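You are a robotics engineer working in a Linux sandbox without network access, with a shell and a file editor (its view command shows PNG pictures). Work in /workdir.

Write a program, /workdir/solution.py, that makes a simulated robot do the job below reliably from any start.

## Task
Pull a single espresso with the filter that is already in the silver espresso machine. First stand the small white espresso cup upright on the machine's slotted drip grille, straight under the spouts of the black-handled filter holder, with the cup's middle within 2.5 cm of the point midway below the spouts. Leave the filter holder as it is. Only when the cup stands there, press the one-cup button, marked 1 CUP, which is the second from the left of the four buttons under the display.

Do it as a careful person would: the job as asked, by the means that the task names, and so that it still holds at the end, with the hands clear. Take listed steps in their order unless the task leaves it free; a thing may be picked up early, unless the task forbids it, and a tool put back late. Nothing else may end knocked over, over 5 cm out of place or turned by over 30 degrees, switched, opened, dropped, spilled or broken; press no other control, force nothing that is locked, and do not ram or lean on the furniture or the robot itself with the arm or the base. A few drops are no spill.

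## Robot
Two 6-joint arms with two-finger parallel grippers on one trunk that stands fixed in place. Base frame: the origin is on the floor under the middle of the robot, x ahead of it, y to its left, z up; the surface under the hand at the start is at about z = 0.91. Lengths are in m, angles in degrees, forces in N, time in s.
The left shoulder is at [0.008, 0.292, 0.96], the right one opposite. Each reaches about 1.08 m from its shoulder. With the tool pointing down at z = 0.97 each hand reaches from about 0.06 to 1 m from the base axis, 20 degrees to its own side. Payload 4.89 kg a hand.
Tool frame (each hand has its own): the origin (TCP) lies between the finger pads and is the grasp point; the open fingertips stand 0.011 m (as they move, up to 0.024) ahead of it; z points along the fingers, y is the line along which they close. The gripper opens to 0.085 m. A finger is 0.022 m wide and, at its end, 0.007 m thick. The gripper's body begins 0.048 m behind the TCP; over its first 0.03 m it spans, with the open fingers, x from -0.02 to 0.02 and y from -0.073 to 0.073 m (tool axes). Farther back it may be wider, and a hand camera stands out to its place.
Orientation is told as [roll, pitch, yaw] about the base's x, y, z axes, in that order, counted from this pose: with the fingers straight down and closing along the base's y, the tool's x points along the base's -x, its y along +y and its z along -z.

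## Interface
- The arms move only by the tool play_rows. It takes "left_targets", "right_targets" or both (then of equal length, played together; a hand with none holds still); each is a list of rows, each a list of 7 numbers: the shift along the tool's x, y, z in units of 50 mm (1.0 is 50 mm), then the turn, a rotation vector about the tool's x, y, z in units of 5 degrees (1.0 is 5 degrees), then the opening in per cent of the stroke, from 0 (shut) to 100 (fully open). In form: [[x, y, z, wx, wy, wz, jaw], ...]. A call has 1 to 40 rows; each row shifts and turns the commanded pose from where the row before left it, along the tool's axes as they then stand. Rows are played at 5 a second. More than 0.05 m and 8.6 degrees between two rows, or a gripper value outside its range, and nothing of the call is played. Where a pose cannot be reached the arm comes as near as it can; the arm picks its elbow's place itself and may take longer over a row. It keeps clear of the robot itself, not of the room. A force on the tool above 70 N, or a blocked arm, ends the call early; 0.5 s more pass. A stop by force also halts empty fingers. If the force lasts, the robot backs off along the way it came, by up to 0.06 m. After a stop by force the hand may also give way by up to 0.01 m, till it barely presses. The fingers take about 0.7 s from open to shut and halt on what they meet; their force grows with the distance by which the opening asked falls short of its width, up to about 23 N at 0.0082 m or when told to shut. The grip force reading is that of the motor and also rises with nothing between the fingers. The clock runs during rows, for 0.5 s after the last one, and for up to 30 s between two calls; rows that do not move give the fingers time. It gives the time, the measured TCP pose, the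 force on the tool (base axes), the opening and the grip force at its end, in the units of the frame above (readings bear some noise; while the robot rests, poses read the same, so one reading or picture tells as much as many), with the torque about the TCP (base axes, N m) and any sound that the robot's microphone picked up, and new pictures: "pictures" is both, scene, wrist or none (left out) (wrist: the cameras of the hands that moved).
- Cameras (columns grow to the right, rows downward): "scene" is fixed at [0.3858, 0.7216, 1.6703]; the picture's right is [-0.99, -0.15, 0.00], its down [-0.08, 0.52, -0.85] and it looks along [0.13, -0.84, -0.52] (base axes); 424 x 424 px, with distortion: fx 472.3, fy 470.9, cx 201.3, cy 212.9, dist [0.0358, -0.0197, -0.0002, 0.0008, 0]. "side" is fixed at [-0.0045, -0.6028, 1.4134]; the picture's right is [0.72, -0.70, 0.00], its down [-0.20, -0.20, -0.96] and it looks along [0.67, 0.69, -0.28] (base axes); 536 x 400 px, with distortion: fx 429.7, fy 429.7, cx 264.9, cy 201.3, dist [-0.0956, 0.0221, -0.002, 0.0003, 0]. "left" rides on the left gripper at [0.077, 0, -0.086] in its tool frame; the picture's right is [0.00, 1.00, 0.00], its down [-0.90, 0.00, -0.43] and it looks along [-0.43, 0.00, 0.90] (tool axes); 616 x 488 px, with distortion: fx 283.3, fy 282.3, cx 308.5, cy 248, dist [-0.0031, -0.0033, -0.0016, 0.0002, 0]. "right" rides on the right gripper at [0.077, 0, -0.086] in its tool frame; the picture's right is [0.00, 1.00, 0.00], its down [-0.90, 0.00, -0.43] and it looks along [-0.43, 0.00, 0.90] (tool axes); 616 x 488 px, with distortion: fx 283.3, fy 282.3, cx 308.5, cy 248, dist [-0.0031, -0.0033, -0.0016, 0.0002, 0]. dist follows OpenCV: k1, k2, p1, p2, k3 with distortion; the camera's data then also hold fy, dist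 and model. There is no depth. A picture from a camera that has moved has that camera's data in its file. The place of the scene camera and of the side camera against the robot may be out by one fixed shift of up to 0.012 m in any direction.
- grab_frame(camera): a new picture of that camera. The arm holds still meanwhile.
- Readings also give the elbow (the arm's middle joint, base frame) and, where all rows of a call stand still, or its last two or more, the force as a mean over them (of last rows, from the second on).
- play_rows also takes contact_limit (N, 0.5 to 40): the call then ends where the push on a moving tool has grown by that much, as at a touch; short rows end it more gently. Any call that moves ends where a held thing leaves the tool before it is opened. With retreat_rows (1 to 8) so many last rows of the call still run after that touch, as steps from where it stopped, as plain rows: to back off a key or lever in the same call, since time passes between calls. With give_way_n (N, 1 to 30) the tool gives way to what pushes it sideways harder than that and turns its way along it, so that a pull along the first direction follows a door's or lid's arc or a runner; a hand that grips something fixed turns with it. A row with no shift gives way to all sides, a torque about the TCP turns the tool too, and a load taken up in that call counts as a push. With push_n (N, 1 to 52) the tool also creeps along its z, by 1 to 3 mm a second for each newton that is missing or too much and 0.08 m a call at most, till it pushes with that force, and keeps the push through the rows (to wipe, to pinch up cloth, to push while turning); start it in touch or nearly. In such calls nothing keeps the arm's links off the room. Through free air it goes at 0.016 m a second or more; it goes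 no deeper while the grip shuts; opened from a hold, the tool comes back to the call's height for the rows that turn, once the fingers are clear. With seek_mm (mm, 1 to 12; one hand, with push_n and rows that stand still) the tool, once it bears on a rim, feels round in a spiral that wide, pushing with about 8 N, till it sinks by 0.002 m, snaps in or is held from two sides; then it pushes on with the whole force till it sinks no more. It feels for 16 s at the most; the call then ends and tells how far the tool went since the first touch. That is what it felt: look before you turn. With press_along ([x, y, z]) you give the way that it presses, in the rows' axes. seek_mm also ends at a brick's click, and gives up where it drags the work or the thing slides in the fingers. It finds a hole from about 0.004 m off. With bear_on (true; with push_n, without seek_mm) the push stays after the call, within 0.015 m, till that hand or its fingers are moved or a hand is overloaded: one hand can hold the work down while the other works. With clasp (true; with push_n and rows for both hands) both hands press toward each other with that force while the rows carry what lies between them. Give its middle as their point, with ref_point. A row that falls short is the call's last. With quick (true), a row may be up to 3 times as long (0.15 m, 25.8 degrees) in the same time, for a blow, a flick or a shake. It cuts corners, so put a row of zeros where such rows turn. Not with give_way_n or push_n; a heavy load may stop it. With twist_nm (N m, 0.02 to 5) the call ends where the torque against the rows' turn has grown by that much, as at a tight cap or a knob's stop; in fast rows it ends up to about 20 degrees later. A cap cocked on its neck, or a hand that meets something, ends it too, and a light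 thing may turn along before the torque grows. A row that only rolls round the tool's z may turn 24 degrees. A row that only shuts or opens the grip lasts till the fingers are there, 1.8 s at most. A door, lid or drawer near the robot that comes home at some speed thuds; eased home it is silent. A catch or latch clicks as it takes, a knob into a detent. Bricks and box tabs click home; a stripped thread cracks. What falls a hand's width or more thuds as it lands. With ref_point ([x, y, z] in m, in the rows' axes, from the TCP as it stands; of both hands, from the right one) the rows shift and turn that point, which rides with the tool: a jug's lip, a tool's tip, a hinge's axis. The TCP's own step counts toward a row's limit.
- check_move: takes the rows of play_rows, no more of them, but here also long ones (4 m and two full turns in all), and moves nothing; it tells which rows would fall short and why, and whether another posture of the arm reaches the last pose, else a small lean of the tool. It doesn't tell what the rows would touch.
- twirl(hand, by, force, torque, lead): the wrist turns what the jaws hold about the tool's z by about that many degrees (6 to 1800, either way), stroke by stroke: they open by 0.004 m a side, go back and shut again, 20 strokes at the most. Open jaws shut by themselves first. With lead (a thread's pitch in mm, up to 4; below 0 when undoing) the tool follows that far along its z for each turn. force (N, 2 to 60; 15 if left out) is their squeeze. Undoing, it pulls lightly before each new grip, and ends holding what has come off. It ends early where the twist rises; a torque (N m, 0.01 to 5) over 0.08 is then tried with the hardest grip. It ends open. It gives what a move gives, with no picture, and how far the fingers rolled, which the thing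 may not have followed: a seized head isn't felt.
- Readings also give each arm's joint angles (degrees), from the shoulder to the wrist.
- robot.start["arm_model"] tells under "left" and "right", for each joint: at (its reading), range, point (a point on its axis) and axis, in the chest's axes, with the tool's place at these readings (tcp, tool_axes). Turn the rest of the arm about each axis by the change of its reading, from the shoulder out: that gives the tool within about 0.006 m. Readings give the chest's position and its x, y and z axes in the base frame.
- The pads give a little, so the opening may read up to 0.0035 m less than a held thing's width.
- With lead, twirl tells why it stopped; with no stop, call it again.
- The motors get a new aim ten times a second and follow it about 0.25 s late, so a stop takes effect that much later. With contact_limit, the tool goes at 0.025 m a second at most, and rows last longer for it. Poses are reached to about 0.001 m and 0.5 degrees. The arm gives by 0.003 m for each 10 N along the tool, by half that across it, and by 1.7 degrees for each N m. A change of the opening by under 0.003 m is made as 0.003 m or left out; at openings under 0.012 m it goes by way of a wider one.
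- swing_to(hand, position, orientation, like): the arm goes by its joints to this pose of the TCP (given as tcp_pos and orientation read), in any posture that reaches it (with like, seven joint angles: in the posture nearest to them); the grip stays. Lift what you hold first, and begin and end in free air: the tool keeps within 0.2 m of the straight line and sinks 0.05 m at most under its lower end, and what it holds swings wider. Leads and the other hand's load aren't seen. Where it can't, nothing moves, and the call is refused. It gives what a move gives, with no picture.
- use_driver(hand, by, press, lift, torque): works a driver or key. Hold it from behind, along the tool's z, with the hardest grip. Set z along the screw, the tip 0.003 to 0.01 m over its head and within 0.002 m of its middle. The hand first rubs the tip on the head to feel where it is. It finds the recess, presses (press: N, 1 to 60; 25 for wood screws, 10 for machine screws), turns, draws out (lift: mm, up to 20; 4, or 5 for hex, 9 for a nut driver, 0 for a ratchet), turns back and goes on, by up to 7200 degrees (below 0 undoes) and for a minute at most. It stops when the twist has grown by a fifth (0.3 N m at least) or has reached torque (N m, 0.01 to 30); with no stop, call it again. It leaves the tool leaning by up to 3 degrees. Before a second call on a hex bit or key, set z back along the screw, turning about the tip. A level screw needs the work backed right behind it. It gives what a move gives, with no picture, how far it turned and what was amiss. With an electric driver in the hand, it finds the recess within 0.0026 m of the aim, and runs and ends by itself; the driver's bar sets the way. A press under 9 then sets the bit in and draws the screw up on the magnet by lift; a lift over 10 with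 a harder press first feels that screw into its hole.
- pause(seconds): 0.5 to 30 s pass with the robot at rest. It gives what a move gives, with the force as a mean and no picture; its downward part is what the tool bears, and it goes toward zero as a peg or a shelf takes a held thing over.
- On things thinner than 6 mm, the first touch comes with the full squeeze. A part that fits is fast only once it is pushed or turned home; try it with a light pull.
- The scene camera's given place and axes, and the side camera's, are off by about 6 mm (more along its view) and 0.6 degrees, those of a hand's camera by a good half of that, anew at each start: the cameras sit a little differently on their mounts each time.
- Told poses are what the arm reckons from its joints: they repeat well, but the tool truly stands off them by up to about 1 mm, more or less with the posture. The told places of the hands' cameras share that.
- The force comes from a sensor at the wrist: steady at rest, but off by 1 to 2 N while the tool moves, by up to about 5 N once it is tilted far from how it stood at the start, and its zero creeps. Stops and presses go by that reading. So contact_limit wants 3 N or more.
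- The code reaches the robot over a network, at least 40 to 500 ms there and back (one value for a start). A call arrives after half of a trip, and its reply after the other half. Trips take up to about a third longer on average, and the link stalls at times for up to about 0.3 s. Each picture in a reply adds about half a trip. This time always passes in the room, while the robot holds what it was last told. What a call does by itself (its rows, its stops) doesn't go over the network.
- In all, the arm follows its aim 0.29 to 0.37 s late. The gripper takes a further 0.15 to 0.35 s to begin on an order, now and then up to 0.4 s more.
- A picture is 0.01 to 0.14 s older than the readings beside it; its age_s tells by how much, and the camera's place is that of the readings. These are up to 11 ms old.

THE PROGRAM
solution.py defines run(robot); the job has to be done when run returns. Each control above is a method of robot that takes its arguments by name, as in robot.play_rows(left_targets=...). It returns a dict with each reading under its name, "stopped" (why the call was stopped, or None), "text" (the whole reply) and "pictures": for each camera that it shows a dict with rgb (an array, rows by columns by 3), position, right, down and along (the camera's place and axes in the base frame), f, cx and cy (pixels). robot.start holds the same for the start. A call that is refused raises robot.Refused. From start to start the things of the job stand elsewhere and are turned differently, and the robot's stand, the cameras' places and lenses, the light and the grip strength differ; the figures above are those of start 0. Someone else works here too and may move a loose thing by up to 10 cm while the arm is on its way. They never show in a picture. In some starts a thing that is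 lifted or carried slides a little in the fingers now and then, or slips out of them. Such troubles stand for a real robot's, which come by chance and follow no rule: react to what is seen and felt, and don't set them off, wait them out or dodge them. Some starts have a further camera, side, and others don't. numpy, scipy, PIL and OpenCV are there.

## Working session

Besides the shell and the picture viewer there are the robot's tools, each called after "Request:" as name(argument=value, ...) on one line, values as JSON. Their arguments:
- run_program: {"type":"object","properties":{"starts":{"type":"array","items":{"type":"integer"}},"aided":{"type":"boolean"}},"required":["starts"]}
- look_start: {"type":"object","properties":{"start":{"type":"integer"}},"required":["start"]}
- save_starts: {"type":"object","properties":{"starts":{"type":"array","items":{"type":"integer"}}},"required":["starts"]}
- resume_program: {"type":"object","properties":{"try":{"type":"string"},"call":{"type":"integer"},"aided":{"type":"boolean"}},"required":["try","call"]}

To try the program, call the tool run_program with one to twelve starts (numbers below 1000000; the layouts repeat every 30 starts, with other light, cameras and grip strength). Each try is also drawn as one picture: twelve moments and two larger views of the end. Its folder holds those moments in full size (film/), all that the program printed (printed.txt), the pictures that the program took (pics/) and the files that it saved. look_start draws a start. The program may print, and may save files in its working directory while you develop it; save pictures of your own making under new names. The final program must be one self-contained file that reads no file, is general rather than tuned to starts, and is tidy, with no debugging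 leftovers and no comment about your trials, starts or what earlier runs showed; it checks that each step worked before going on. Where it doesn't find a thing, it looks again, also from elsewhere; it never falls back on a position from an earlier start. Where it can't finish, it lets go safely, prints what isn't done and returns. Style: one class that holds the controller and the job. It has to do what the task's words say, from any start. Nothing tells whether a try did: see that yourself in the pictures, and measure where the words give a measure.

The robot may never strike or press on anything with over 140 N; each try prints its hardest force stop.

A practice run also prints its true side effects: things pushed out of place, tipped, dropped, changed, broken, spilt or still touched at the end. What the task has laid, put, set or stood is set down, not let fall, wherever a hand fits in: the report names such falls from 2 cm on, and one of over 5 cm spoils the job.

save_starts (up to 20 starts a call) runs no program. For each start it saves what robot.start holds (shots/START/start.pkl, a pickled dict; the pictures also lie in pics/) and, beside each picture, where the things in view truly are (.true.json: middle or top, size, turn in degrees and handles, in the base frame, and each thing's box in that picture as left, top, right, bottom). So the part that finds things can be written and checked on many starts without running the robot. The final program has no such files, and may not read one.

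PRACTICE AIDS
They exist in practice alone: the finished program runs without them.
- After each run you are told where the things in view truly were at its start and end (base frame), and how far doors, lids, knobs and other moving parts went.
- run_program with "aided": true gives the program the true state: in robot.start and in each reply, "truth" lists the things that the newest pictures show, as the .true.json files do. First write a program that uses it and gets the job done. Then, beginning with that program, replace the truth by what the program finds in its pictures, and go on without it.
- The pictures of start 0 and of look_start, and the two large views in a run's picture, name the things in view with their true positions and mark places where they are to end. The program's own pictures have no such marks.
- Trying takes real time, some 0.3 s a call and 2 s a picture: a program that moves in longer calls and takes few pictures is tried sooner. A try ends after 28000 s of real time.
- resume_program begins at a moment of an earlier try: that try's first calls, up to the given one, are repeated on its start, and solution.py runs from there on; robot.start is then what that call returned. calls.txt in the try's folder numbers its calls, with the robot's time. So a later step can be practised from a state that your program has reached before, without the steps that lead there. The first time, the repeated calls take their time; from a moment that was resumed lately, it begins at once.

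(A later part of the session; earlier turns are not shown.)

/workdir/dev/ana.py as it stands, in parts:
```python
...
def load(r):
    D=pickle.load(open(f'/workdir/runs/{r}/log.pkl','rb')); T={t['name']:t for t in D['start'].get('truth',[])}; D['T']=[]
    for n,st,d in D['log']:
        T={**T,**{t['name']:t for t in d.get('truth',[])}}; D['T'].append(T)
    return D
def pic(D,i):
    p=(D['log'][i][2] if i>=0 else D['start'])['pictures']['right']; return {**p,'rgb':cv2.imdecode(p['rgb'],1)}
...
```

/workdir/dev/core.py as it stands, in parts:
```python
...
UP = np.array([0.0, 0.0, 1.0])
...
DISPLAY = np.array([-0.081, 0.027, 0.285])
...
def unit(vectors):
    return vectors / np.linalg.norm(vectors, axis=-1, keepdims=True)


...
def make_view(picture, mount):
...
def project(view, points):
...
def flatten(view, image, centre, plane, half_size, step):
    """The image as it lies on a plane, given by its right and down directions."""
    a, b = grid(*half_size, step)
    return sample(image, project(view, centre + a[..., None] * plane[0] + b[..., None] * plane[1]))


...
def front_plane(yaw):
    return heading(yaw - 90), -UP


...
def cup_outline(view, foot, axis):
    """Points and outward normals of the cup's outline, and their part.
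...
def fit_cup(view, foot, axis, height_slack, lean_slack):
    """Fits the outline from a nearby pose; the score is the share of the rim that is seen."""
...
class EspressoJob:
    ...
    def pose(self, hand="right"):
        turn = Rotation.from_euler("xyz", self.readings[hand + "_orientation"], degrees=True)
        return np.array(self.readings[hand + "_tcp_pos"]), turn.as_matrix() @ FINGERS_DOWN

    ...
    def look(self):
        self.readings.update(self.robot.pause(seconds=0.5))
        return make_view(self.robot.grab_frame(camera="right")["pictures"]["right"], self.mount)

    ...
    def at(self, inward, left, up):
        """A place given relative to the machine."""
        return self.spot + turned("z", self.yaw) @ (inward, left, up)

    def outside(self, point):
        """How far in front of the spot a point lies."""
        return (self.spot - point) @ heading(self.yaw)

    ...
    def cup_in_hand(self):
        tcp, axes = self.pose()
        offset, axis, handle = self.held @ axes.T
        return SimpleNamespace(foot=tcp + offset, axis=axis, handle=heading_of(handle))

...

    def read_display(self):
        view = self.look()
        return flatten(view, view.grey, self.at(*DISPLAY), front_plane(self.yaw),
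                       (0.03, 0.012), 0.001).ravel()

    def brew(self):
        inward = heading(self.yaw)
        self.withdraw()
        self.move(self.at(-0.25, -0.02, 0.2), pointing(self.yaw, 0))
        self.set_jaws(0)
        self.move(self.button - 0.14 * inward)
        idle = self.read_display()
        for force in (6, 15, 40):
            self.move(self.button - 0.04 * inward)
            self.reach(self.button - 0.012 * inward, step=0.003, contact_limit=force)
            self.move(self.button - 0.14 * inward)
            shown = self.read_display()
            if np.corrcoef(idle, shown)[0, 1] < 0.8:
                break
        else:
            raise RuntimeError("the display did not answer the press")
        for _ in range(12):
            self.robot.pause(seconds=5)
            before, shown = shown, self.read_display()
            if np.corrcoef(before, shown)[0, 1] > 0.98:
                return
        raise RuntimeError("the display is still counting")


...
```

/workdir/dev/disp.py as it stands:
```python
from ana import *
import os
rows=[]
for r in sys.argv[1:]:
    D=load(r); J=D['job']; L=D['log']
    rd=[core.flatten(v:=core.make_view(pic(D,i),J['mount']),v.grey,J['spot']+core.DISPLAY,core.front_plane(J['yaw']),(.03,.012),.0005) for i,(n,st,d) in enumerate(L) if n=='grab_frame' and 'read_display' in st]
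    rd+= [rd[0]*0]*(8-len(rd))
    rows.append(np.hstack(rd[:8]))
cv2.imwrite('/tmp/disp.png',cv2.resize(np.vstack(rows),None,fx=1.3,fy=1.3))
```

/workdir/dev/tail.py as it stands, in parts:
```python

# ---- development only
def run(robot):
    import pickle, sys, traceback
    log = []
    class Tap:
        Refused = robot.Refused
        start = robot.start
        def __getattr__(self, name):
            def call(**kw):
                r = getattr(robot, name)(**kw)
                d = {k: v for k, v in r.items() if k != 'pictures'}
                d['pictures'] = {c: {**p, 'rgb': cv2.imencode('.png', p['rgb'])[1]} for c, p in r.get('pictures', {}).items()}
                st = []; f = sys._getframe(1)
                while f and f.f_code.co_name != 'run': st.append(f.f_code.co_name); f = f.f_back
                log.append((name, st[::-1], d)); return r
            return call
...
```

```bash
cd /workdir/dev; python ana2.py 014 | cut -c1-175; echo; python ana.py 014_start31 | cut -c1-190 | head -50
```

```text
start19 first [ 0.  -0.2] G1 [ 0.3 -0.1] G2 [-0.3 -0.3] true [ 0.3 -0.5] G1-rel [ 0.5 -0.5] sc 0.69 0.72 disp 0.490 0.593 1.000
start20 first [-0.4  0.1] G1 [-0.5  0.2] G2 [-0.3  0. ] true [ 0.2 -0.6] G1-rel [ 0.7 -0.2] sc 0.68 0.73 disp 0.577 0.676 1.000
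start23 first [ 0.3 -1.2] G1 [ 0.4 -0.9] G2 [ 0.2 -1.6] true [ 0.4 -1.6] G1-rel [ 0.9 -0.5] sc 0.65 0.68 disp 0.531 0.626 1.000
start24 first [-0.6  1.3] G1 [-0.7  1.7] G2 [-0.4  0.9] true [-0.1  0.4] G1-rel [ 0.3 -0.1] sc 0.72 0.78 disp 0.524 0.629 0.999
start25 first [ 0.2 -1.1] G1 [ 0.2 -0.9] G2 [ 0.1 -1.3] true [ 0.8 -0.7] G1-rel [ 0.8 -0.3] sc 0.70 0.67 disp 0.606 0.720 0.999
start26 first [-0.  -1.5] G1 [ 0.  -0.7] G2 [-0.1 -2.2] true [ 0.6 -1.5] G1-rel [ 0.7 -0.5] sc 0.63 0.67 disp 0.599 0.724 0.999
start27 first [-0.3 -1.7] G1 [-0.3 -1.3] G2 [-0.3 -2.1] true [-0.4 -0.9] G1-rel [ 0.5 -0.2] sc 0.68 0.66 disp 0.668 0.779 1.000
start28 first [-0.6  0.6] G1 [-0.7  0.4] G2 [-0.6  0.7] true [-0.1  0.4] G1-rel [ 0.7 -0.2] sc 0.68 0.71 disp 0.974 0.575 0.706 1.000
start29 first [ 0.4 -1.5] G1 [ 0.4 -0.6] G2 [ 0.5 -2.4] true [ 0.4 -1.6] G1-rel [ 1.1 -0.8] sc 0.57 0.62 disp 0.712 0.787 0.999
start30 first [ 0.1 -0. ] G1 [ 0.  -0.1] G2 [0.2 0.1] true [ 1.  -0.3] G1-rel [ 1.1 -0.3] sc 0.66 0.69 disp 0.453 0.557 0.999
start31 first [ 0.4 -2.2] G1 [ 0.2 -1.7] G2 [ 0.7 -2.7] true [ 1.1 -2.3] G1-rel [ 1.1 -0.4] sc 0.67 0.64 disp 0.554 0.683 1.000
start34 first [-0.1  0.6] G1 [0.1 0.4] G2 [-0.4  0.8] true [0.3 0.2] G1-rel [ 0.4 -0.5] sc 0.67 0.70 disp 0.547 0.665 1.000
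first, G1-true, G2-true, true [-0.05 -0.58 -0.42  0.45 -0.44 -0.08  0.38 -0.76] [0.35 1.06 0.34 0.47 0.25 0.62 0.41 0.81]

24 measure_s/look_from w85.3 spot [837.8 100.5 961.9]
27 measure_s/look_from w85.3 spot [838.  100.6 961.9]
29 measure_s/withdraw/move w85.3 find_ 0.98 foot [301.1 -96.7 910.8] gh 169.7 tilt 0.2 err [1.7 0.7 0.8] t0
34 turn_cup w85.3 find_ 0.91 foot [301.  -96.3 911.7] gh 159.0 tilt 0.6 err [1.7 0.9 1.7] t0
37 turn_cup/see_again w85.3 cup_near None | cup_near None
42 search_cu w85.3 find_ 0.92 foot [ 340.8 -161.1  911.5] gh 368.5 tilt 0.7 err [ 1.4 -0.3  1.5] t0
45 turn_cup w85.3 find_ 0.94 foot [ 341.1 -160.3  911.6] gh 160.2 tilt 0.7 err [1.6 0.4 1.6] t0
48 turn_cup/see_again w85.3 cup_n 0.79 foot [ 340.3 -161.6  911.1] gh 100.9 tilt 0.7 err [ 1.  -0.5  1.1] t0
52 turn_cup/grasp/check_hol w59.6 cup_n 0.73 foot [ 340.2 -162.   910.9] gh 40.2 tilt 1.0 err [ 0.  -0.1  0.9] t1
55 turn_cup/lift/carry/check_hol w59.6 cup_n 0.71 foot [ 339.9 -162.5  936.5] gh 40.8 tilt 1.6 err [ 0.  -0.6  0.5] t1
58 turn_cup/carry/check_hol w60.4 cup_n 0.71 foot [379.9 -88.1 907.1] gh 70.4 tilt 2.2 err [ 1.7 -3.2 -2.9] t0
61 turn_cup/set_down/see_again w85.3 cup_n 0.75 foot [377.8 -83.1 910.7] gh 66.8 tilt 1.1 err [0.5 0.4 0.7] t0
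65 turn_cup w85.3 find_ 0.90 foot [377.3 -84.1 912.2] gh 187.8 tilt 1.4 err [0.2 0.1 2.2] t0
68 turn_cup w85.3 find_ 0.92 foot [377.5 -83.9 912.3] gh 160.1 tilt 1.1 err [0.2 0.3 2.3] t0
71 turn_cup/see_again w85.3 cup_n 0.83 foot [378.3 -84.6 911.4] gh 100.9 tilt 0.9 err [ 0.8 -0.2  1.4] t0
75 turn_cup/grasp/check_hol w60.0 cup_n 0.74 foot [380.  -86.3 909.8] gh 41.9 tilt 1.4 err [ 1.4 -1.6 -0.2] t0
78 turn_cup/lift/carry/check_hol w60.4 cup_n 0.68 foot [378.1 -82.  908. ] gh 69.5 tilt 0.9 err [ 1.9 -2.5 -2.1] t1
81 turn_cup/set_down/see_again w85.3 cup_n 0.77 foot [376.9 -79.5 911.4] gh 66.1 tilt 0.7 err [ 0.7 -0.1  1.4] t0
85 turn_cup w85.3 find_ 0.91 foot [375.6 -79.2 912.2] gh 188.3 tilt 1.3 err [0.  0.2 2.2] t0
88 turn_cup w85.3 find_ 0.91 foot [376.  -79.1 912.1] gh 160.0 tilt 1.1 err [0.3 0.3 2.1] t0
91 turn_cup/see_again w85.3 cup_n 0.84 foot [376.7 -79.8 911.4] gh 101.2 tilt 1.0 err [ 0.6 -0.2  1.4] t0
95 turn_cup/grasp/check_hol w60.0 cup_n 0.72 foot [377.5 -80.1 910.4] gh 40.7 tilt 0.7 err [ 1.4 -0.6  0.4] t0
98 turn_cup/lift/carry/check_hol w60.0 cup_n 0.72 foot [378.1 -81.9 935.2] gh 41.9 tilt 1.5 err [ 1.7 -2.1 -0.8] t0
101 turn_cup/carry/check_hol w60.4 cup_n 0.58 foot [409.8  -6.3 911.6] gh 66.5 tilt 3.8 err [1.1 1.3 0.6] t5
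104 turn_cup/set_down/see_again w85.3 cup_n 0.72 foot [408.7  -7.6 911.7] gh 65.7 tilt 0.2 err [0.6 0.8 1.7] t0
108 turn_cup w85.3 find_ 0.92 foot [408.9  -8.6 911.5] gh 188.3 tilt 0.7 err [0.9 0.1 1.5] t0
113 bring_cup/see_again w85.3 cup_n 0.81 foot [408.7  -7.9 910.4] gh 101.3 tilt 0.4 err [0.5 0.6 0.4] t0
116 bring_cup/see_again w85.3 cup_n 0.81 foot [408.5  -8.1 910.7] gh 42.6 tilt 0.3 err [0.3 0.4 0.7] t0
120 bring_cup/grasp_fro/grasp/check_hol w61.2 cup_n 0.84 foot [408.4  -9.9 911. ] gh 43.0 tilt 0.9 err [-0.6 -0.1  1. ] t0
123 bring_cup/lift/carry/check_hol w61.2 cup_n 0.82 foot [408.3 -10.  936.5] gh 43.1 tilt 0.8 err [-0.7 -0.2  1.5] t0
126 bring_cup/carry/check_hol w61.2 cup_n 0.82 foot [512.3 -13.1 936.7] gh 42.7 tilt 0.9 err [-0.4 -0.2  1.7] t0
129 bring_cup/carry/check_hol w61.2 cup_n 0.88 foot [616.9 -16.9 936.8] gh 42.7 tilt 0.7 err [-0.6 -0.   0.8] t0
132 bring_cup/carry/check_hol w61.2 cup_n 0.86 foot [678.6  16.4 974.3] gh 43.0 tilt 0.7 err [0.2 0.3 1.3] t0
135 bring_cup/carry/check_hol w61.2 cup_n 0.83 foot [767.   62.  974.2] gh 42.7 tilt 0.8 err [-0.4 -0.1  1.2] t0
138 bring_cup/place/carry/check_hol w61.2 cup_n 0.67 foot [836.5  99.9 968.8] gh 42.8 tilt 0.9 err [-0.7 -0.2  1.8] t0
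140 bring_cup/place/set_down w61.2 STOP  the force on the tool chang[1.2, 0.4, 2.6]
143 bring_cup/place/set_down/see_again w85.3 cup_n 0.64 foot [839.   99.4 962.8] gh 42.6 tilt 1.1 err [-0.4 -0.5  1.7] t0
146 centre_cu/look_from w85.3 cup_n 0.87 foot [839.7 100.4 962.1] gh 47.7 tilt 0.0 err [ 0.1 -0.1  1.1] t0
149 centre_cu/look_from w85.3 cup_n 0.89 foot [840.7 100.4 962.1] gh 54.7 tilt 0.0 err [ 1.2 -0.   1.1] t0
158  w0.0 STOP  the force on the tool chang[-1.9, -0.6, 3.2] | click
```

```bash
cd /workdir/dev; python ana.py 014_start28 0 70 | cut -c1-190; echo; python ana.py 014_start24 60 115 | cut -c1-190
```

```text
24 measure_s/look_from w85.3 spot [888.2 100.8 961.3]
27 measure_s/look_from w85.3 spot [887.9 101.4 961.3]
29 measure_s/withdraw/move w85.3 find_ 0.98 foot [337.6 -14.6 908.9] gh 171.4 tilt 0.4 err [-0.3 -0.4 -1.1] t0
34 turn_cup w85.3 find_ 0.83 foot [337.2 -15.7 910.1] gh 158.7 tilt 1.2 err [-0.6 -0.9  0.1] t0
37 turn_cup/see_again w85.3 cup_near None | cup_near None
42 search_cu w85.3 find_ 0.97 foot [374.   21.7 910.6] gh 369.2 tilt 0.9 err [-0.1 -0.1  0.5] t0
45 turn_cup w85.3 find_ 0.85 foot [374.2  20.7 909.8] gh 160.4 tilt 1.5 err [ 0.  -0.6 -0.2] t0
48 turn_cup/see_again w85.3 cup_n 0.87 foot [374.9  22.4 909.8] gh 99.3 tilt 0.8 err [ 0.   0.6 -0.2] t0
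52 turn_cup/grasp/check_hol w60.1 cup_n 0.71 foot [374.2  23.1 909.6] gh 40.5 tilt 0.7 err [-0.8  1.4 -0.4] t0
55 turn_cup/lift/carry/check_hol w59.5 cup_n 0.73 foot [373.7  22.7 935. ] gh 40.7 tilt 2.2 err [-0.5  1.1 -0. ] t0
58 turn_cup/carry/check_hol w59.5 cup_n 0.75 foot [438.9  46.8 935.3] gh 40.9 tilt 0.4 err [-0.4  1.  -0.7] t0
61 turn_cup/carry/check_hol w59.5 cup_n 0.71 foot [503.   71.4 937. ] gh 40.8 tilt 0.4 err [ 0.2  1.4 -1. ] t0
63 turn_cup/set_down w60.1 STOP  the force on the tool chang[-0.1, -0.1, 0.6]
66 turn_cup/set_down/see_again w85.3 cup_n 0.81 foot [502.   70.9 909.8] gh 40.3 tilt 0.5 err [-0.7  1.1 -0.2] t0
70 turn_cup w85.3 find_ 0.91 foot [502.5  70.9 909.3] gh 190.7 tilt 0.6 err [-0.3  0.7 -0.7] t0

64 bring_cup/see_again w85.1 cup_n 0.87 foot [453.8 -28.2 908.9] gh 99.9 tilt 0.5 err [ 1.   0.7 -1.1] t0
67 bring_cup/see_again w85.1 cup_n 0.85 foot [453.8 -28.1 909.4] gh 42.3 tilt 0.5 err [ 1.   0.7 -0.6] t0
71 bring_cup/grasp_fro/grasp/check_hol w60.0 cup_n 0.90 foot [453.  -28.6 909.6] gh 42.9 tilt 0.5 err [ 0.4  0.3 -0.4] t0
74 bring_cup/lift/carry/check_hol w60.0 cup_n 0.85 foot [453.1 -28.7 935.8] gh 42.6 tilt 0.5 err [ 0.4  0.1 -0.2] t0
77 bring_cup/carry/check_hol w60.0 cup_n 0.61 foot [535.7 -74.1 914.1] gh 64.5 tilt 2.7 err [ 0.8 -0.   0. ] t2
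78 bring_cup/set_down w60.0 STOP  the force on the tool chang[-0.1, -0.7, 0.2]
81 bring_cup/set_down/see_again w85.1 cup_n 0.64 foot [537.9 -72.1 911.5] gh 66.3 tilt 1.6 err [ 2.7  1.2 -2.5] t1
85 bring_cup/see_again w85.1 cup_n 0.88 foot [534.9 -73.2 914.1] gh 96.1 tilt 0.7 err [0.6 0.8 0.1] t1
88 bring_cup/see_again w85.1 cup_n 0.94 foot [534.9 -73.4 914.1] gh 43.3 tilt 0.8 err [0.7 0.6 0.1] t1
92 bring_cup/grasp_fro/grasp/check_hol w60.0 cup_n 0.90 foot [534.7 -73.4 913.8] gh 43.5 tilt 1.2 err [ 0.4 -0.1 -0.2] t1
95 bring_cup/lift/carry/check_hol w59.7 cup_n 0.91 foot [534.5 -73.5 942.4] gh 40.8 tilt 1.8 err [ 0.7 -0.1  0.4] t2
98 bring_cup/carry/check_hol w59.7 cup_n 0.93 foot [ 617.8 -115.7  935.5] gh 40.9 tilt 1.8 err [0.9 0.6 0.5] t2
101 bring_cup/carry/check_hol w58.7 cup_n 0.83 foot [678.5 -83.4 979. ] gh 34.1 tilt 3.7 err [ 0.3  0.6 -0.1] t4
104 bring_cup/carry/check_hol w58.7 cup_n 0.82 foot [767.8 -36.5 972.5] gh 34.2 tilt 3.6 err [0.6 0.4 0.4] t4
107 bring_cup/place/carry/check_hol w58.3 cup_n 0.72 foot [838.   -0.2 969.8] gh 31.6 tilt 4.5 err [0.1 0.1 0.7] t5
109 bring_cup/place/set_down w58.3 STOP  the force on the tool chang[1.0, -0.8, -1.2]
112 bring_cup/place/set_down/see_again w85.1 cup_n 0.78 foot [836.4   0.6 960.3] gh 33.0 tilt 0.4 err [-0.2  0.7 -0.7] t0
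115 centre_cu/look_from w85.1 cup_n 0.89 foot [836.7   0.8 960.1] gh 47.7 tilt 0.0 err [ 0.   0.8 -0.9] t0
```

```bash
cd /workdir/dev; cat > disp2.py <<'E'
from ana import *
import os
R={k:[] for k in ('plain','row','rowshift')}
for r in sorted(glob.glob('/workdir/runs/01[2-9]_start*')):
    r=os.path.basename(r); D=load(r); J=D['job']; L=D['log']
    rd=[core.flatten(v:=core.make_view(pic(D,i),J['mount']),v.grey,J['spot']+core.DISPLAY,core.front_plane(J['yaw']),(.03,.012),.001).astype(np.float32) for i,(n,st,d) in enumerate(L) if n=='grab_frame' and 'read_display' in st]
    def c(a,b): return np.corrcoef(a.ravel(),b.ravel())[0,1]
    ro=[a-a.mean(1,keepdims=True) for a in rd]
    o={'plain':[c(a,b) for a,b in zip(rd,rd[1:])],'row':[c(a,b) for a,b in zip(ro,ro[1:])],'rowshift':[cv2.matchTemplate(a,b[1:-1,1:-1],cv2.TM_CCOEFF_NORMED).max() for a,b in zip(ro,ro[1:])]}
    for k in o: R[k].append(o[k][-3:])
    if len(rd)>4: print(r,o,[(d.get('heard'),d.get('right_wrist_force')) for n,st,d in L if d.get('stopped') and 'brew' in st])
np.set_printoptions(precision=3)
for k in R: print(k,np.min(R[k],0),np.max(R[k],0))
E
python disp2.py
```

```text
014_start28 {'plain': [np.float64(0.9737553160917546), np.float64(0.5746703260784841), np.float64(0.7062610813183704), np.float64(0.9996197329633258)], 'row': [np.float64(0.9674038538903813), np.float64(0.21227832238393493), np.float64(0.21526659942558768), np.float64(0.9988803355874063)], 'rowshift': [np.float32(0.96593493), np.float32(0.1898775), np.float32(0.14000805), np.float32(0.99883795)]} [('click', [-0.3, -0.5, -1.5]), ('click', [-1.0, -1.7, -2.0])]
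plain [0.434 0.556 0.993] [0.712 0.805 1.   ]
row [0.123 0.11  0.984] [0.323 0.311 1.   ]
rowshift [0.129 0.078 0.984] [0.262 0.231 1.   ]
```

```bash
cd /workdir/dev; python disp.py 014_start28 014_start24 014_start29; python - <<'E'
from ana import *
for r in ('014_start28','014_start24','014_start29'):
    D=load(r); b=D['job']['button']
    print(r,'button',b*1000)
    for i,(n,st,d) in enumerate(D['log']):
        if 'brew' in st and n=='play_rows' and np.linalg.norm(np.array(d['right_tcp_pos'])-b)<.05: print(i,d['time'],(np.array(d['right_tcp_pos'])-b)*1000,d['right_wrist_force'],d.get('heard'),d['stopped'],[ (t['name'],{k:v for k,v in t.items() if k not in('name','box','size')}) for t in d.get('truth',[]) if t['name']=='one-cup button'])
E
```

```text
014_start28 button [ 807.5  117.5 1201.2]
119 200.7 [-40.   -0.3   0.8] [3.0, 0.6, -1.8] None None [('one-cup button', {'centre': [0.807, 0.117, 1.202], 'handles': [[0.804, 0.117, 1.202]], 'moves': 'slides', 'axis': [1.0, 0.0, 0.0], 'now': -0.0, 'shut_open': [0.0, 0.002]})]
120 203.2 [-25.5  -0.1   0.3] [-0.3, -0.5, -1.5] click stopped in row 8 (right hand): the force on the tool changed by as much as was asked; the commanded pose now lies on the row's line, as far along as the tool got [('one-cup button', {'centre': [0.809, 0.117, 1.202], 'handles': [[0.806, 0.117, 1.202]], 'moves': 'slides', 'axis': [1.0, 0.0, 0.0], 'now': 0.0017, 'shut_open': [0.0, 0.002]})]
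124 208.6 [-40.1   0.1   0.3] [2.0, 0.4, -1.9] None None [('one-cup button', {'centre': [0.807, 0.117, 1.202], 'handles': [[0.804, 0.117, 1.202]], 'moves': 'slides', 'axis': [1.0, 0.0, 0.0], 'now': -0.0, 'shut_open': [0.0, 0.002]})]
125 211.3 [-25.    0.6   0.6] [-1.0, -1.7, -2.0] click stopped in row 10 (right hand): the force on the tool changed by as much as was asked; the commanded pose now lies on the row's line, as far along as the tool got [('one-cup button', {'centre': [0.809, 0.117, 1.202], 'handles': [[0.806, 0.117, 1.202]], 'moves': 'slides', 'axis': [1.0, 0.0, 0.0], 'now': 0.0024, 'shut_open': [0.0, 0.002]})]
014_start24 button [ 758.2   17.7 1200. ]
126 183.3 [-40.6   0.3  -0.4] [0.1, -0.5, -2.5] None None [('one-cup button', {'centre': [0.757, 0.017, 1.202], 'handles': [[0.754, 0.017, 1.202]], 'moves': 'slides', 'axis': [1.0, 0.0, 0.0], 'now': -0.0, 'shut_open': [0.0, 0.002]})]
127 185.7 [-26.4   0.5   0.1] [-3.1, -1.6, -2.8] click stopped in row 8 (right hand): the force on the tool changed by as much as was asked; the commanded pose now lies on the row's line, as far along as the tool got [('one-cup button', {'centre': [0.758, 0.017, 1.202], 'handles': [[0.755, 0.017, 1.202]], 'moves': 'slides', 'axis': [1.0, 0.0, 0.0], 'now': 0.0013, 'shut_open': [0.0, 0.002]})]
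014_start29 button [ 808.    66.5 1200.8]
108 151.0 [-39.8  -0.1   0. ] [2.9, 0.8, 0.3] None None [('one-cup button', {'centre': [0.807, 0.067, 1.202], 'handles': [[0.804, 0.067, 1.202]], 'moves': 'slides', 'axis': [1.0, 0.0, 0.0], 'now': -0.0, 'shut_open': [0.0, 0.002]})]
109 153.3 [-25.9   0.3   0.3] [0.0, 0.3, 0.1] click stopped in row 8 (right hand): the force on the tool changed by as much as was asked; the commanded pose now lies on the row's line, as far along as the tool got [('one-cup button', {'centre': [0.809, 0.067, 1.202], 'handles': [[0.806, 0.067, 1.202]], 'moves': 'slides', 'axis': [1.0, 0.0, 0.0], 'now': 0.0018, 'shut_open': [0.0, 0.002]})]
```

View /tmp/disp.png

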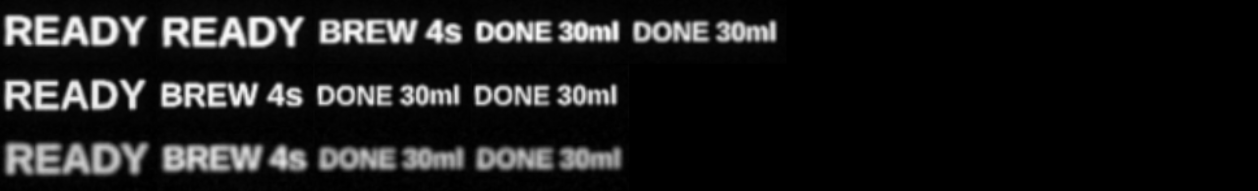

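```bash
cd /workdir/dev; python - <<'E'
s=open('core.py').read()
s=s.replace('''    def read_display(self):
        view = self.look()
        return flatten(view, view.grey, self.at(*DISPLAY), front_plane(self.yaw),
                       (0.03, 0.012), 0.001).ravel()
''','''    def read_display(self):
        """The lettering on the display, as a unit vector to compare with other readings."""
        view = self.look()
        text = flatten(view, view.grey, self.at(*DISPLAY), front_plane(self.yaw),
                       (0.03, 0.012), 0.001)
        return unit((text - text.mean(1, keepdims=True)).ravel())
''')
s=s.replace("for force in (6, 15, 40):","for force in (6, 10, 15, 25, 40):")
s=s.replace("if np.corrcoef(idle, shown)[0, 1] < 0.8:","if idle @ shown < 0.65:")
s=s.replace("if np.corrcoef(before, shown)[0, 1] > 0.98:","if before @ shown > 0.95:")
open('core.py','w').write(s)
t=open('tail.py').read()
t=t.replace("""                r = getattr(robot, name)(**kw)
""","""                r = fault(name, kw) or getattr(robot, name)(**kw)
""")
t=t.replace("    class Tap:\n","""    drop = [np.random.default_rng().uniform(*FAULT)] if FAULT else []
    def fault(name, kw):
        if not (drop and name == 'play_rows' and job.held is not None and job.level and job.jaws['right'] == 0): return
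        tcp, axes = job.pose(); foot = job.cup_in_hand().foot; rows = kw['right_targets']
        for k, row in enumerate(rows):
            foot = foot + axes @ np.array(row[:3]) * .05
            if job.outside(foot) < drop[0]:
                for q in rows[k:]: q[6] = 90
                r0 = robot.play_rows(**kw)
                print('DROP at', round(drop.pop(), 3), 'row end', round(job.outside(foot), 3))
                return robot.play_rows(right_targets=[[0] * 7] * 4, pictures='none')
    class Tap:
""")
t=t.replace("# ---- development only\n","# ---- development only\nFAULT = None\n")
open('tail.py','w').write(t)
E
cat > mk.sh <<'E'
cd /workdir; cat dev/core.py dev/tail.py > solution.py
[ -n "$1" ] && sed -i "s/^FAULT = None/FAULT = $1/" solution.py
python -m py_compile solution.py
E
sh mk.sh "(0.07, 0.2)"
```

```text
(no output)
```

Request:
run_program(starts=[0,4,30,34,60,64], aided=true)

```text
start 0: the program ran to its end; ended at 136 s after 80 calls; force stops 0; side effects: espresso cup tipped; picture: runs/015_start0/film.png
truly, at the start (base frame, m): espresso cup middle [0.434, -0.04, 0.938], turned -24.0 degrees; brewing spot top [0.837, 0.05, 0.961], turned -90.0 degrees; one-cup button middle [0.757, 0.067, 1.202], slid to -0.0 (shut 0.0, open 0.002); hot water button middle [0.757, -0.001, 1.202], slid to -0.0 (shut 0.0, open 0.002); two-cup button middle [0.757, 0.033, 1.202], slid to -0.0 (shut 0.0, open 0.002); steam knob middle [0.785, -0.088, 1.228], turned to 0.0 degrees (shut 0.0, open 90.0); power button middle [0.757, 0.101, 1.202], slid to -0.0 (shut 0.0, open 0.002); grind size dial middle [0.785, 0.188, 1.238], turned to 60.0 degrees (shut 0.0, open 120.0)
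truly, at the end (base frame, m): espresso cup middle [0.679, -0.003, 0.951], turned -5.0 degrees; brewing spot top [0.837, 0.05, 0.961], turned -90.0 degrees; one-cup button middle [0.757, 0.067, 1.202], slid to -0.0 (shut 0.0, open 0.002); double filter basket middle [0.605, -0.225, 0.923], turned -90.0 degrees
truly, parts that move: one-cup button slides from 0 (shut) to 2 (open) mm: -0 at the start, -0 to -0 on the way, -0 at the end; hot water button slides from 0 (shut) to 2 (open) mm: -0 at the start, -0 to -0 on the way, -0 at the end; two-cup button slides from 0 (shut) to 2 (open) mm: -0 at the start, -0 to -0 on the way, -0 at the end; steam knob turns from 0 (shut) to 90 (open) degrees: 0 at the start, 0 to 0 on the way, 0 at the end; power button slides from 0 (shut) to 2 (open) mm: -0 at the start, -0 to -0 on the way, -0 at the end; grind size dial turns from 0 (shut) to 120 (open) degrees: 60 at the start, 60 to 60 on the way, 60 at the end; steam wand turns from 0 (shut) to 38 (open) degrees: -0 at the start, -0 to -0 on the way, -0 at the end; grind button slides from 0 (shut) to 2 (open) mm: -0 at the start, -0 to -0 on the way, -0 at the end
DROP at 0.11 row end 0.106
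Not done: standing the cup under the spouts, pulling the espresso with the 1 CUP button (no upright cup is to be seen on the counter).
poor bring- t 136.2

start 4: the program ran to its end; ended at 134 s after 94 calls; force stops 0; side effects: espresso cup tipped; espresso cup was dropped, not set down; espresso cup was let fall 5 cm into its place; picture: runs/015_start4/film.png
truly, at the start (base frame, m): espresso cup middle [0.5, -0.062, 0.938], turned 70.0 degrees; brewing spot top [0.887, 0.1, 0.961], turned -90.0 degrees; one-cup button middle [0.807, 0.117, 1.202], slid to -0.0 (shut 0.0, open 0.002)
truly, at the end (base frame, m): espresso cup middle [0.686, 0.073, 0.936], turned 56.0 degrees; brewing spot top [0.887, 0.1, 0.961], turned -90.0 degrees; one-cup button middle [0.807, 0.117, 1.202], slid to -0.0 (shut 0.0, open 0.002)
truly, parts that move: one-cup button slides from 0 (shut) to 2 (open) mm: -0 at the start, -0 to -0 on the way, -0 at the end; hot water button slides from 0 (shut) to 2 (open) mm: -0 at the start, -0 to -0 on the way, -0 at the end; steam knob turns from 0 (shut) to 90 (open) degrees: 0 at the start, 0 to 0 on the way, 0 at the end; two-cup button slides from 0 (shut) to 2 (open) mm: -0 at the start, -0 to -0 on the way, -0 at the end; steam wand turns from 0 (shut) to 38 (open) degrees: -0 at the start, -0 to -0 on the way, -0 at the end; power button slides from 0 (shut) to 2 (open) mm: -0 at the start, -0 to -0 on the way, -0 at the end; grind size dial turns from 0 (shut) to 120 (open) degrees: 60 at the start, 60 to 60 on the way, 60 at the end; grind button slides from 0 (shut) to 2 (open) mm: -0 at the start, -0 to -0 on the way, -0 at the end
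DROP at 0.166 row end 0.159
Not done: standing the cup under the spouts, pulling the espresso with the 1 CUP button (no upright cup is to be seen on the counter).
bring- search poor bring- t 134.4

start 30: the program ran to its end; ended at 117 s after 80 calls; force stops 0; side effects: espresso cup tipped; picture: runs/015_start30/film.png
truly, at the start (base frame, m): espresso cup middle [0.434, -0.039, 0.938], turned -24.0 degrees; brewing spot top [0.837, 0.05, 0.961], turned -90.0 degrees; one-cup button middle [0.757, 0.067, 1.202], slid to -0.0 (shut 0.0, open 0.002); hot water button middle [0.757, -0.001, 1.202], slid to -0.0 (shut 0.0, open 0.002); steam knob middle [0.785, -0.088, 1.228], turned to 0.0 degrees (shut 0.0, open 90.0); power button middle [0.757, 0.101, 1.202], slid to -0.0 (shut 0.0, open 0.002); two-cup button middle [0.757, 0.033, 1.202], slid to -0.0 (shut 0.0, open 0.002)
truly, at the end (base frame, m): espresso cup middle [0.69, -0.049, 0.936], turned -89.0 degrees; brewing spot top [0.837, 0.05, 0.961], turned -90.0 degrees; one-cup button middle [0.757, 0.067, 1.202], slid to -0.0 (shut 0.0, open 0.002); double filter basket middle [0.605, -0.225, 0.923], turned -90.0 degrees
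truly, parts that move: one-cup button slides from 0 (shut) to 2 (open) mm: -0 at the start, -0 to -0 on the way, -0 at the end; hot water button slides from 0 (shut) to 2 (open) mm: -0 at the start, -0 to -0 on the way, -0 at the end; steam knob turns from 0 (shut) to 90 (open) degrees: 0 at the start, 0 to 0 on the way, 0 at the end; power button slides from 0 (shut) to 2 (open) mm: -0 at the start, -0 to -0 on the way, -0 at the end; two-cup button slides from 0 (shut) to 2 (open) mm: -0 at the start, -0 to -0 on the way, -0 at the end; steam wand turns from 0 (shut) to 38 (open) degrees: -0 at the start, -0 to -0 on the way, -0 at the end; grind size dial turns from 0 (shut) to 120 (open) degrees: 60 at the start, 60 to 60 on the way, 60 at the end; grind button slides from 0 (shut) to 2 (open) mm: -0 at the start, -0 to -0 on the way, -0 at the end
DROP at 0.092 row end 0.071
Not done: standing the cup under the spouts, pulling the espresso with the 1 CUP button (no upright cup is to be seen on the counter).
poor bring- t 117.4

start 34: the program ran to its end; ended at 237 s after 134 calls; force stops 0; side effects: none; picture: runs/015_start34/film.png
truly, at the start (base frame, m): espresso cup middle [0.5, -0.062, 0.938], turned 70.0 degrees; brewing spot top [0.887, 0.1, 0.961], turned -90.0 degrees; one-cup button middle [0.807, 0.117, 1.202], slid to -0.0 (shut 0.0, open 0.002)
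truly, at the end (base frame, m): espresso cup middle [0.896, 0.105, 0.989], turned 28.0 degrees; brewing spot top [0.887, 0.1, 0.961], turned -90.0 degrees; one-cup button middle [0.807, 0.117, 1.202], slid to -0.0 (shut 0.0, open 0.002); two-cup button middle [0.807, 0.083, 1.202], slid to -0.0 (shut 0.0, open 0.002); power button middle [0.807, 0.151, 1.202], slid to -0.0 (shut 0.0, open 0.002); hot water button middle [0.807, 0.049, 1.202], slid to -0.0 (shut 0.0, open 0.002); pressure needle middle [0.806, 0.06, 1.247], turned to 0.0 degrees (shut 0.0, open 240.0); portafilter middle [0.826, 0.118, 1.088], turned -105.0 degrees; grind size dial middle [0.835, 0.238, 1.238], turned to 60.0 degrees (shut 0.0, open 120.0); grind button middle [0.845, 0.238, 1.185], slid to -0.0 (shut 0.0, open 0.002); steam knob middle [0.835, -0.038, 1.228], turned to 0.0 degrees (shut 0.0, open 90.0); steam wand middle [0.853, -0.049, 1.093], turned to -0.0 degrees (shut 0.0, open 38.0); yellow microfibre cloth middle [0.673, 0.075, 0.915], its own corners [[0.582, 0.229, 0.916], [0.573, -0.064, 0.925], [0.767, -0.08, 0.914], [0.774, 0.223, 0.913]], 98% lying open; drip tray middle [0.852, 0.1, 0.939], turned -90.0 degrees; drip grille middle [0.866, 0.1, 0.957], turned -90.0 degrees; hopper lid middle [0.96, 0.205, 1.38], turned -90.0 degrees
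truly, parts that move: one-cup button slides from 0 (shut) to 2 (open) mm: -0 at the start, -0 to 1.6 on the way, -0 at the end; hot water button slides from 0 (shut) to 2 (open) mm: -0 at the start, -0 to -0 on the way, -0 at the end; steam knob turns from 0 (shut) to 90 (open) degrees: 0 at the start, 0 to 0 on the way, 0 at the end; two-cup button slides from 0 (shut) to 2 (open) mm: -0 at the start, -0 to -0 on the way, -0 at the end; steam wand turns from 0 (shut) to 38 (open) degrees: -0 at the start, -0 to -0 on the way, -0 at the end; power button slides from 0 (shut) to 2 (open) mm: -0 at the start, -0 to -0 on the way, -0 at the end; grind size dial turns from 0 (shut) to 120 (open) degrees: 60 at the start, 60 to 60 on the way, 60 at the end; grind button slides from 0 (shut) to 2 (open) mm: -0 at the start, -0 to -0 on the way, -0 at the end
DROP at 0.175 row end 0.174
Done: the cup stands under the spouts and one espresso is pulled.
bring- search poor bring- search place bring centre t 236.4

start 60: the program ran to its end; ended at 127 s after 77 calls; force stops 0; side effects: espresso cup tipped; espresso cup was let fall 4 cm into its place; picture: runs/015_start60/film.png
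truly, at the start (base frame, m): espresso cup middle [0.434, -0.04, 0.938], turned -24.0 degrees; brewing spot top [0.837, 0.05, 0.961], turned -90.0 degrees; one-cup button middle [0.757, 0.067, 1.202], slid to -0.0 (shut 0.0, open 0.002); hot water button middle [0.757, -0.001, 1.202], slid to -0.0 (shut 0.0, open 0.002); steam knob middle [0.785, -0.088, 1.228], turned to 0.0 degrees (shut 0.0, open 90.0); two-cup button middle [0.757, 0.033, 1.202], slid to -0.0 (shut 0.0, open 0.002); power button middle [0.757, 0.101, 1.202], slid to -0.0 (shut 0.0, open 0.002)
truly, at the end (base frame, m): espresso cup middle [0.676, 0.006, 0.936], turned 14.0 degrees; brewing spot top [0.837, 0.05, 0.961], turned -90.0 degrees; one-cup button middle [0.757, 0.067, 1.202], slid to -0.0 (shut 0.0, open 0.002); double filter basket middle [0.605, -0.225, 0.923], turned -90.0 degrees
truly, parts that move: one-cup button slides from 0 (shut) to 2 (open) mm: -0 at the start, -0 to -0 on the way, -0 at the end; hot water button slides from 0 (shut) to 2 (open) mm: -0 at the start, -0 to -0 on the way, -0 at the end; steam knob turns from 0 (shut) to 90 (open) degrees: 0 at the start, 0 to 0 on the way, 0 at the end; two-cup button slides from 0 (shut) to 2 (open) mm: -0 at the start, -0 to -0 on the way, -0 at the end; power button slides from 0 (shut) to 2 (open) mm: -0 at the start, -0 to -0 on the way, -0 at the end; steam wand turns from 0 (shut) to 38 (open) degrees: -0 at the start, -0 to -0 on the way, -0 at the end; grind size dial turns from 0 (shut) to 120 (open) degrees: 60 at the start, 60 to 60 on the way, 60 at the end; grind button slides from 0 (shut) to 2 (open) mm: -0 at the start, -0 to -0 on the way, -0 at the end
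DROP at 0.182 row end 0.174
Not done: standing the cup under the spouts, pulling the espresso with the 1 CUP button (no upright cup is to be seen on the counter).
poor bring- t 127.1

start 64: the program ran to its end; ended at 214 s after 130 calls; force stops 0; side effects: none; picture: runs/015_start64/film.png
truly, at the start (base frame, m): espresso cup middle [0.5, -0.062, 0.938], turned 70.0 degrees; brewing spot top [0.887, 0.1, 0.961], turned -90.0 degrees; one-cup button middle [0.807, 0.117, 1.202], slid to -0.0 (shut 0.0, open 0.002)
truly, at the end (base frame, m): espresso cup middle [0.897, 0.105, 0.989], turned 29.0 degrees; brewing spot top [0.887, 0.1, 0.961], turned -90.0 degrees; one-cup button middle [0.807, 0.117, 1.202], slid to -0.0 (shut 0.0, open 0.002); power button middle [0.807, 0.151, 1.202], slid to -0.0 (shut 0.0, open 0.002); two-cup button middle [0.807, 0.083, 1.202], slid to -0.0 (shut 0.0, open 0.002); hot water button middle [0.807, 0.049, 1.202], slid to -0.0 (shut 0.0, open 0.002); pressure needle middle [0.806, 0.06, 1.247], turned to 0.0 degrees (shut 0.0, open 240.0); portafilter middle [0.826, 0.118, 1.088], turned -105.0 degrees; grind size dial middle [0.835, 0.238, 1.238], turned to 60.0 degrees (shut 0.0, open 120.0); grind button middle [0.845, 0.238, 1.185], slid to -0.0 (shut 0.0, open 0.002); steam knob middle [0.835, -0.038, 1.228], turned to 0.0 degrees (shut 0.0, open 90.0); steam wand middle [0.853, -0.049, 1.093], turned to -0.0 degrees (shut 0.0, open 38.0); yellow microfibre cloth middle [0.677, 0.075, 0.915], its own corners [[0.58, 0.227, 0.915], [0.593, -0.063, 0.925], [0.771, -0.078, 0.914], [0.774, 0.223, 0.913]], 94% lying open; drip tray middle [0.852, 0.1, 0.939], turned -90.0 degrees; drip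 grille middle [0.866, 0.1, 0.957], turned -90.0 degrees; hopper lid middle [0.96, 0.205, 1.38], turned -90.0 degrees
truly, parts that move: one-cup button slides from 0 (shut) to 2 (open) mm: -0 at the start, -0 to 1.8 on the way, -0 at the end; hot water button slides from 0 (shut) to 2 (open) mm: -0 at the start, -0 to -0 on the way, -0 at the end; steam knob turns from 0 (shut) to 90 (open) degrees: 0 at the start, 0 to 0 on the way, 0 at the end; two-cup button slides from 0 (shut) to 2 (open) mm: -0 at the start, -0 to -0 on the way, -0 at the end; steam wand turns from 0 (shut) to 38 (open) degrees: -0 at the start, -0 to -0 on the way, -0 at the end; power button slides from 0 (shut) to 2 (open) mm: -0 at the start, -0 to -0 on the way, -0 at the end; grind size dial turns from 0 (shut) to 120 (open) degrees: 60 at the start, 60 to 60 on the way, 60 at the end; grind button slides from 0 (shut) to 2 (open) mm: -0 at the start, -0 to -0 on the way, -0 at the end
DROP at 0.096 row end 0.089
Done: the cup stands under the spouts and one espresso is pulled.
poor bring poor bring- search place bring centre t 213.2
```

```bash
cd /workdir/dev; cat > slips.py <<'E'
from ana import *
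import os
from scipy.spatial.transform import Rotation as Ro
tot=dict(t=0,d=0,th=0,dh=0)
for pre in sys.argv[1:]:
  for r in sorted(glob.glob(f'/workdir/runs/{pre}_start*'),key=lambda s:int(s.split('start')[1])):
    r=os.path.basename(r); D=load(r); L=D['log']; J=D['job']; prev=None; ev=[]; g=0
    for i,(n,st,d) in enumerate(L):
        if 'right_tcp_pos' not in d: continue
        c=D['T'][i].get('espresso cup')
        if 'carry' not in st and 'grasp' not in st or c is None: prev=None if 'check_hold' not in st else prev; continue
        tcp=np.array(d['right_tcp_pos']); A=Ro.from_euler('xyz',d['right_orientation'],degrees=True).as_matrix()@core.FINGERS_DOWN
        rel=(np.array(c['centre'])-tcp)@A
        if 'grasp' in st:
            t0=d['time']; dist=0; prev=(rel,tcp,d['time']); g+='set_jaws' in st; continue
        if prev is None: continue
        dist+=np.linalg.norm(tcp-prev[1]); ch=A@(rel-prev[0])*1000
        out=J['spot'][0]-tcp[0]
        if np.linalg.norm(ch)>2.2: ev.append('g%d%s %s t%.0f d%.0f out%.0f %s'%(g,'T' if 'turn_cup' in st else 'S',n[:4],d['time']-t0,dist*100,out*100,np.round(ch).astype(int)))
        prev=(rel,tcp,d['time'])
    if ev: print(r,'|',' ; '.join(ev))
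E
python slips.py 012 013 014 015
```

```text
012_start2 | g1T play t13 d23 out39 [-1  0  9] ; g2S play t6 d12 out31 [0 0 2] ; g2S play t10 d22 out22 [ 0  0 10] ; g3S play t13 d21 out8 [ 1 -1  4]
013_start3 | g1T play t7 d11 out39 [ -1   0 -25]
013_start6 | g2S play t1 d3 out39 [  2   1 -25]
013_start15 | g1S play t2 d3 out40 [ 10 -23 -22]
013_start16 | g2S play t2 d3 out38 [ -3  -4 -21]
013_start18 | g1S play t2 d3 out44 [  2   1 -25] ; g2S play t13 d32 out16 [1 1 2]
014_start20 | g2S play t6 d21 out22 [0 0 3]
014_start24 | g2S play t5 d12 out31 [  0  -2 -22] ; g3S play t2 d3 out31 [-1  0  2] ; g3S play t8 d20 out16 [1 0 7] ; g3S play t17 d38 out0 [0 0 2]
014_start27 | g1T play t12 d19 out38 [0 0 5] ; g2S play t5 d12 out31 [0 0 4]
014_start31 | g1T play t6 d11 out46 [  1   0 -26] ; g2T play t2 d3 out46 [ -2   5 -26] ; g3T play t6 d11 out42 [ -3  -1 -26]
015_start0 | g1S play t22 d40 out7 [-100  -14  -49]
015_start4 | g1S play t14 d31 out16 [-48  49 -65]
015_start30 | g1S play t18 d40 out8 [-59 -26 -25]
015_start34 | g1S play t17 d29 out16 [-31 -15 -59]
015_start60 | g1S play t2 d3 out42 [0 0 2] ; g1S play t17 d30 out16 [-13  40 -64]
015_start64 | g1S play t10 d21 out22 [-10  -4 -22] ; g2S play t10 d12 out16 [0 0 5] ; g2S play t16 d22 out7 [-20 -13 -12]
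```

```bash
cd /workdir/dev; for s in 4 34; do python ana.py 015_start$s 28 48 | cut -c1-190; echo; done;  python ana.py 015_start64 48 112 | cut -c1-190
```

```text
29 measure_s/withdraw/move w85.2 find_ 0.92 foot [496.8 -71.7 909.7] gh 170.2 tilt 0.9 err [ 0.3 -0.1 -0.3] t0
32 bring_cup/see_again w85.2 cup_n 0.90 foot [495.8 -71.9 909.7] gh 100.6 tilt 0.4 err [-0.7 -0.2 -0.3] t0
35 bring_cup/see_again w85.2 cup_near None | cup_near None
39 search_cu/look_from w85.2 cup_near None | cup_near None | cup_near None | cup_near None
44 search_cu w85.2 find_ 0.95 foot [465.2  17.1 908.6] gh 371.6 tilt 0.9 err [ 0.6 -1.  -1.4] t0

29 measure_s/withdraw/move w85.3 find_ 0.95 foot [497.4 -72.1 908.6] gh 171.7 tilt 0.5 err [ 1.1 -0.3 -1.4] t0
32 bring_cup/see_again w85.3 cup_near None | cup_near None
36 search_cu/look_from w85.3 cup_near None | cup_near None | cup_near None | cup_near None
41 search_cu w85.3 find_ 0.90 foot [483.7   1.6 908.1] gh 371.7 tilt 0.5 err [ 1.7  0.1 -1.9] t0
46 bring_cup/see_again w85.3 cup_n 0.79 foot [484.    2.2 909.2] gh 99.4 tilt 0.7 err [ 1.9  0.8 -0.8] t0

48 bring_cup/carry/check_hol w60.5 cup_n 0.57 foot [658.2 -19.3 911.8] gh 68.1 tilt 3.6 err [ 3.5  2.3 -2.3] t7
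51 bring_cup/set_down/see_again w85.3 cup_n 0.63 foot [656.6 -19.2 912.7] gh 67.1 tilt 1.8 err [ 2.1  2.2 -1.3] t2
55 bring_cup/see_again w85.3 cup_n 0.91 foot [653.6 -21.4 915.7] gh 97.0 tilt 1.2 err [-0.3  1.3  1.7] t2
58 bring_cup/see_again w85.3 cup_n 0.92 foot [653.7 -21.2 915.7] gh 43.7 tilt 1.3 err [-0.2  1.5  1.7] t2
62 bring_cup/grasp_fro/grasp/check_hol w59.9 cup_n 0.82 foot [653.7 -21.6 915.7] gh 42.7 tilt 2.8 err [0.4 0.9 1.6] t3
65 bring_cup/lift/carry/check_hol w59.9 cup_n 0.84 foot [654.7 -21.6 941.5] gh 42.6 tilt 2.9 err [0.3 0.9 1.5] t3
68 bring_cup/carry/check_hol w59.9 cup_n 0.87 foot [667.1 -17.1 937.6] gh 42.7 tilt 2.4 err [0.4 1.4 1.6] t3
71 bring_cup/carry/check_hol w59.1 cup_n 0.87 foot [727.1  16.9 980.9] gh 36.1 tilt 4.0 err [0.  1.1 2.9] t4
74 bring_cup/carry/check_hol w63.7 cup_near None
75 bring_cup/set_down w63.7 STOP  the force on the tool chang[-0.7, -3.3, 4.6]
78 bring_cup/set_down/see_again w85.3 cup_near None | cup_near None
83 search_cu/look_from w85.3 cup_n 0.97 foot [804.5  52.3 962.4] gh 90.0 tilt 0.6 err [3.1 2.4 1.4] t2
86 bring_cup/see_again w85.3 cup_n 0.81 foot [805.2  53.1 962.1] gh 60.8 tilt 1.0 err [4.  3.3 1. ] t2
89 bring_cup/see_again w84.8 cup_n 0.88 foot [802.8  51.9 962.8] gh 41.9 tilt 0.9 err [1.5 2.1 1.8] t2
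93 bring_cup/grasp_fro/grasp/check_hol w59.7 cup_n 0.91 foot [801.4  53.  962.9] gh 42.8 tilt 1.1 err [0.2 1.3 1.9] t2
96 bring_cup/lift/carry/check_hol w59.7 cup_n 0.90 foot [801.8  53.  970.7] gh 42.7 tilt 1.0 err [0.6 1.2 1.7] t2
99 bring_cup/place/carry/check_hol w59.7 cup_n 0.64 foot [887.9 100.6 969.9] gh 42.8 tilt 1.6 err [-0.   0.9  1.9] t2
101 bring_cup/place/set_down w59.7 STOP  the force on the tool chang[-0.3, -3.3, 2.7]
104 bring_cup/place/set_down/see_again w85.3 cup_n 0.70 foot [888.  100.7 962.8] gh 43.1 tilt 0.5 err [0.1 1.1 1.8] t0
107 centre_cu/look_from w85.3 cup_n 0.91 foot [888.1 101.5 962.7] gh 47.5 tilt 0.0 err [0.4 1.7 1.7] t0
110 centre_cu/look_from w85.3 cup_n 0.92 foot [888.8 101.5 962.7] gh 55.3 tilt 0.0 err [1.1 1.6 1.7] t0
```

```bash
cd /workdir/dev; cat > pre.py <<'E'
from ana import *
import os
ims=[]
for r in sorted(glob.glob('/workdir/runs/01[34]_start*')):
    r=os.path.basename(r); D=load(r); J=D['job']; L=D['log']
    i=[i for i,(n,st,d) in enumerate(L) if n=='grab_frame' and 'read_display' in st][0]
    v=core.make_view(pic(D,i),J['mount']); s=J['spot_in_views'][0]
    c=core.fit_cup(v,s,UP,.0003,.1)
    print(r,'%.2f'%c.score,(c.foot-s)*1000,end=' | ')
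    im=v.picture['rgb'][...,::-1].copy()
    for p in core.project(v,core.cup_outline(v,s,UP)[0])[::2]: cv2.circle(im,tuple(np.round(p).astype(int)),1,(0,0,255),-1)
    ims.append(im)
cv2.imwrite('/tmp/pre.png',np.hstack([ims[0],ims[9]]))
E
python pre.py
```

```text
013_start15 0.08 [ 1.2 -2.8  0. ] | 013_start16 0.05 [ 1.2 -1.3  0. ] | 013_start17 0.01 [0.7 0.4 0. ] | 013_start18 0.04 [-2.1 -0.8 -0. ] | 013_start3 0.06 [ 1.6 -0.5  0. ] | 013_start5 0.05 [ 1.1 -0.4  0. ] | 013_start6 0.06 [2.2 1.9 0. ] | 013_start9 0.03 [-2.3 -1.1 -0. ] | 014_start19 0.02 [1.6 0.2 0. ] | 014_start20 0.04 [-1.8  0.5 -0. ] | 014_start23 0.04 [-1.7 -0.1 -0. ] | 014_start24 0.06 [0.7 3.3 0. ] | 014_start25 0.02 [ 1.8 -0.3  0. ] | 014_start26 0.03 [-1.   0.2 -0. ] | 014_start27 0.25 [ 2.  -0.8  0. ] | 014_start28 0.07 [ 1.5  1.9 -0. ] | 014_start29 0.08 [ 1.8 -1.2  0. ] | 014_start30 0.13 [-0.1 -0.7 -0. ] | 014_start31 0.06 [-0.5  2.1 -0. ] | 014_start34 0.05 [-1.  -1.9 -0. ] | 
```

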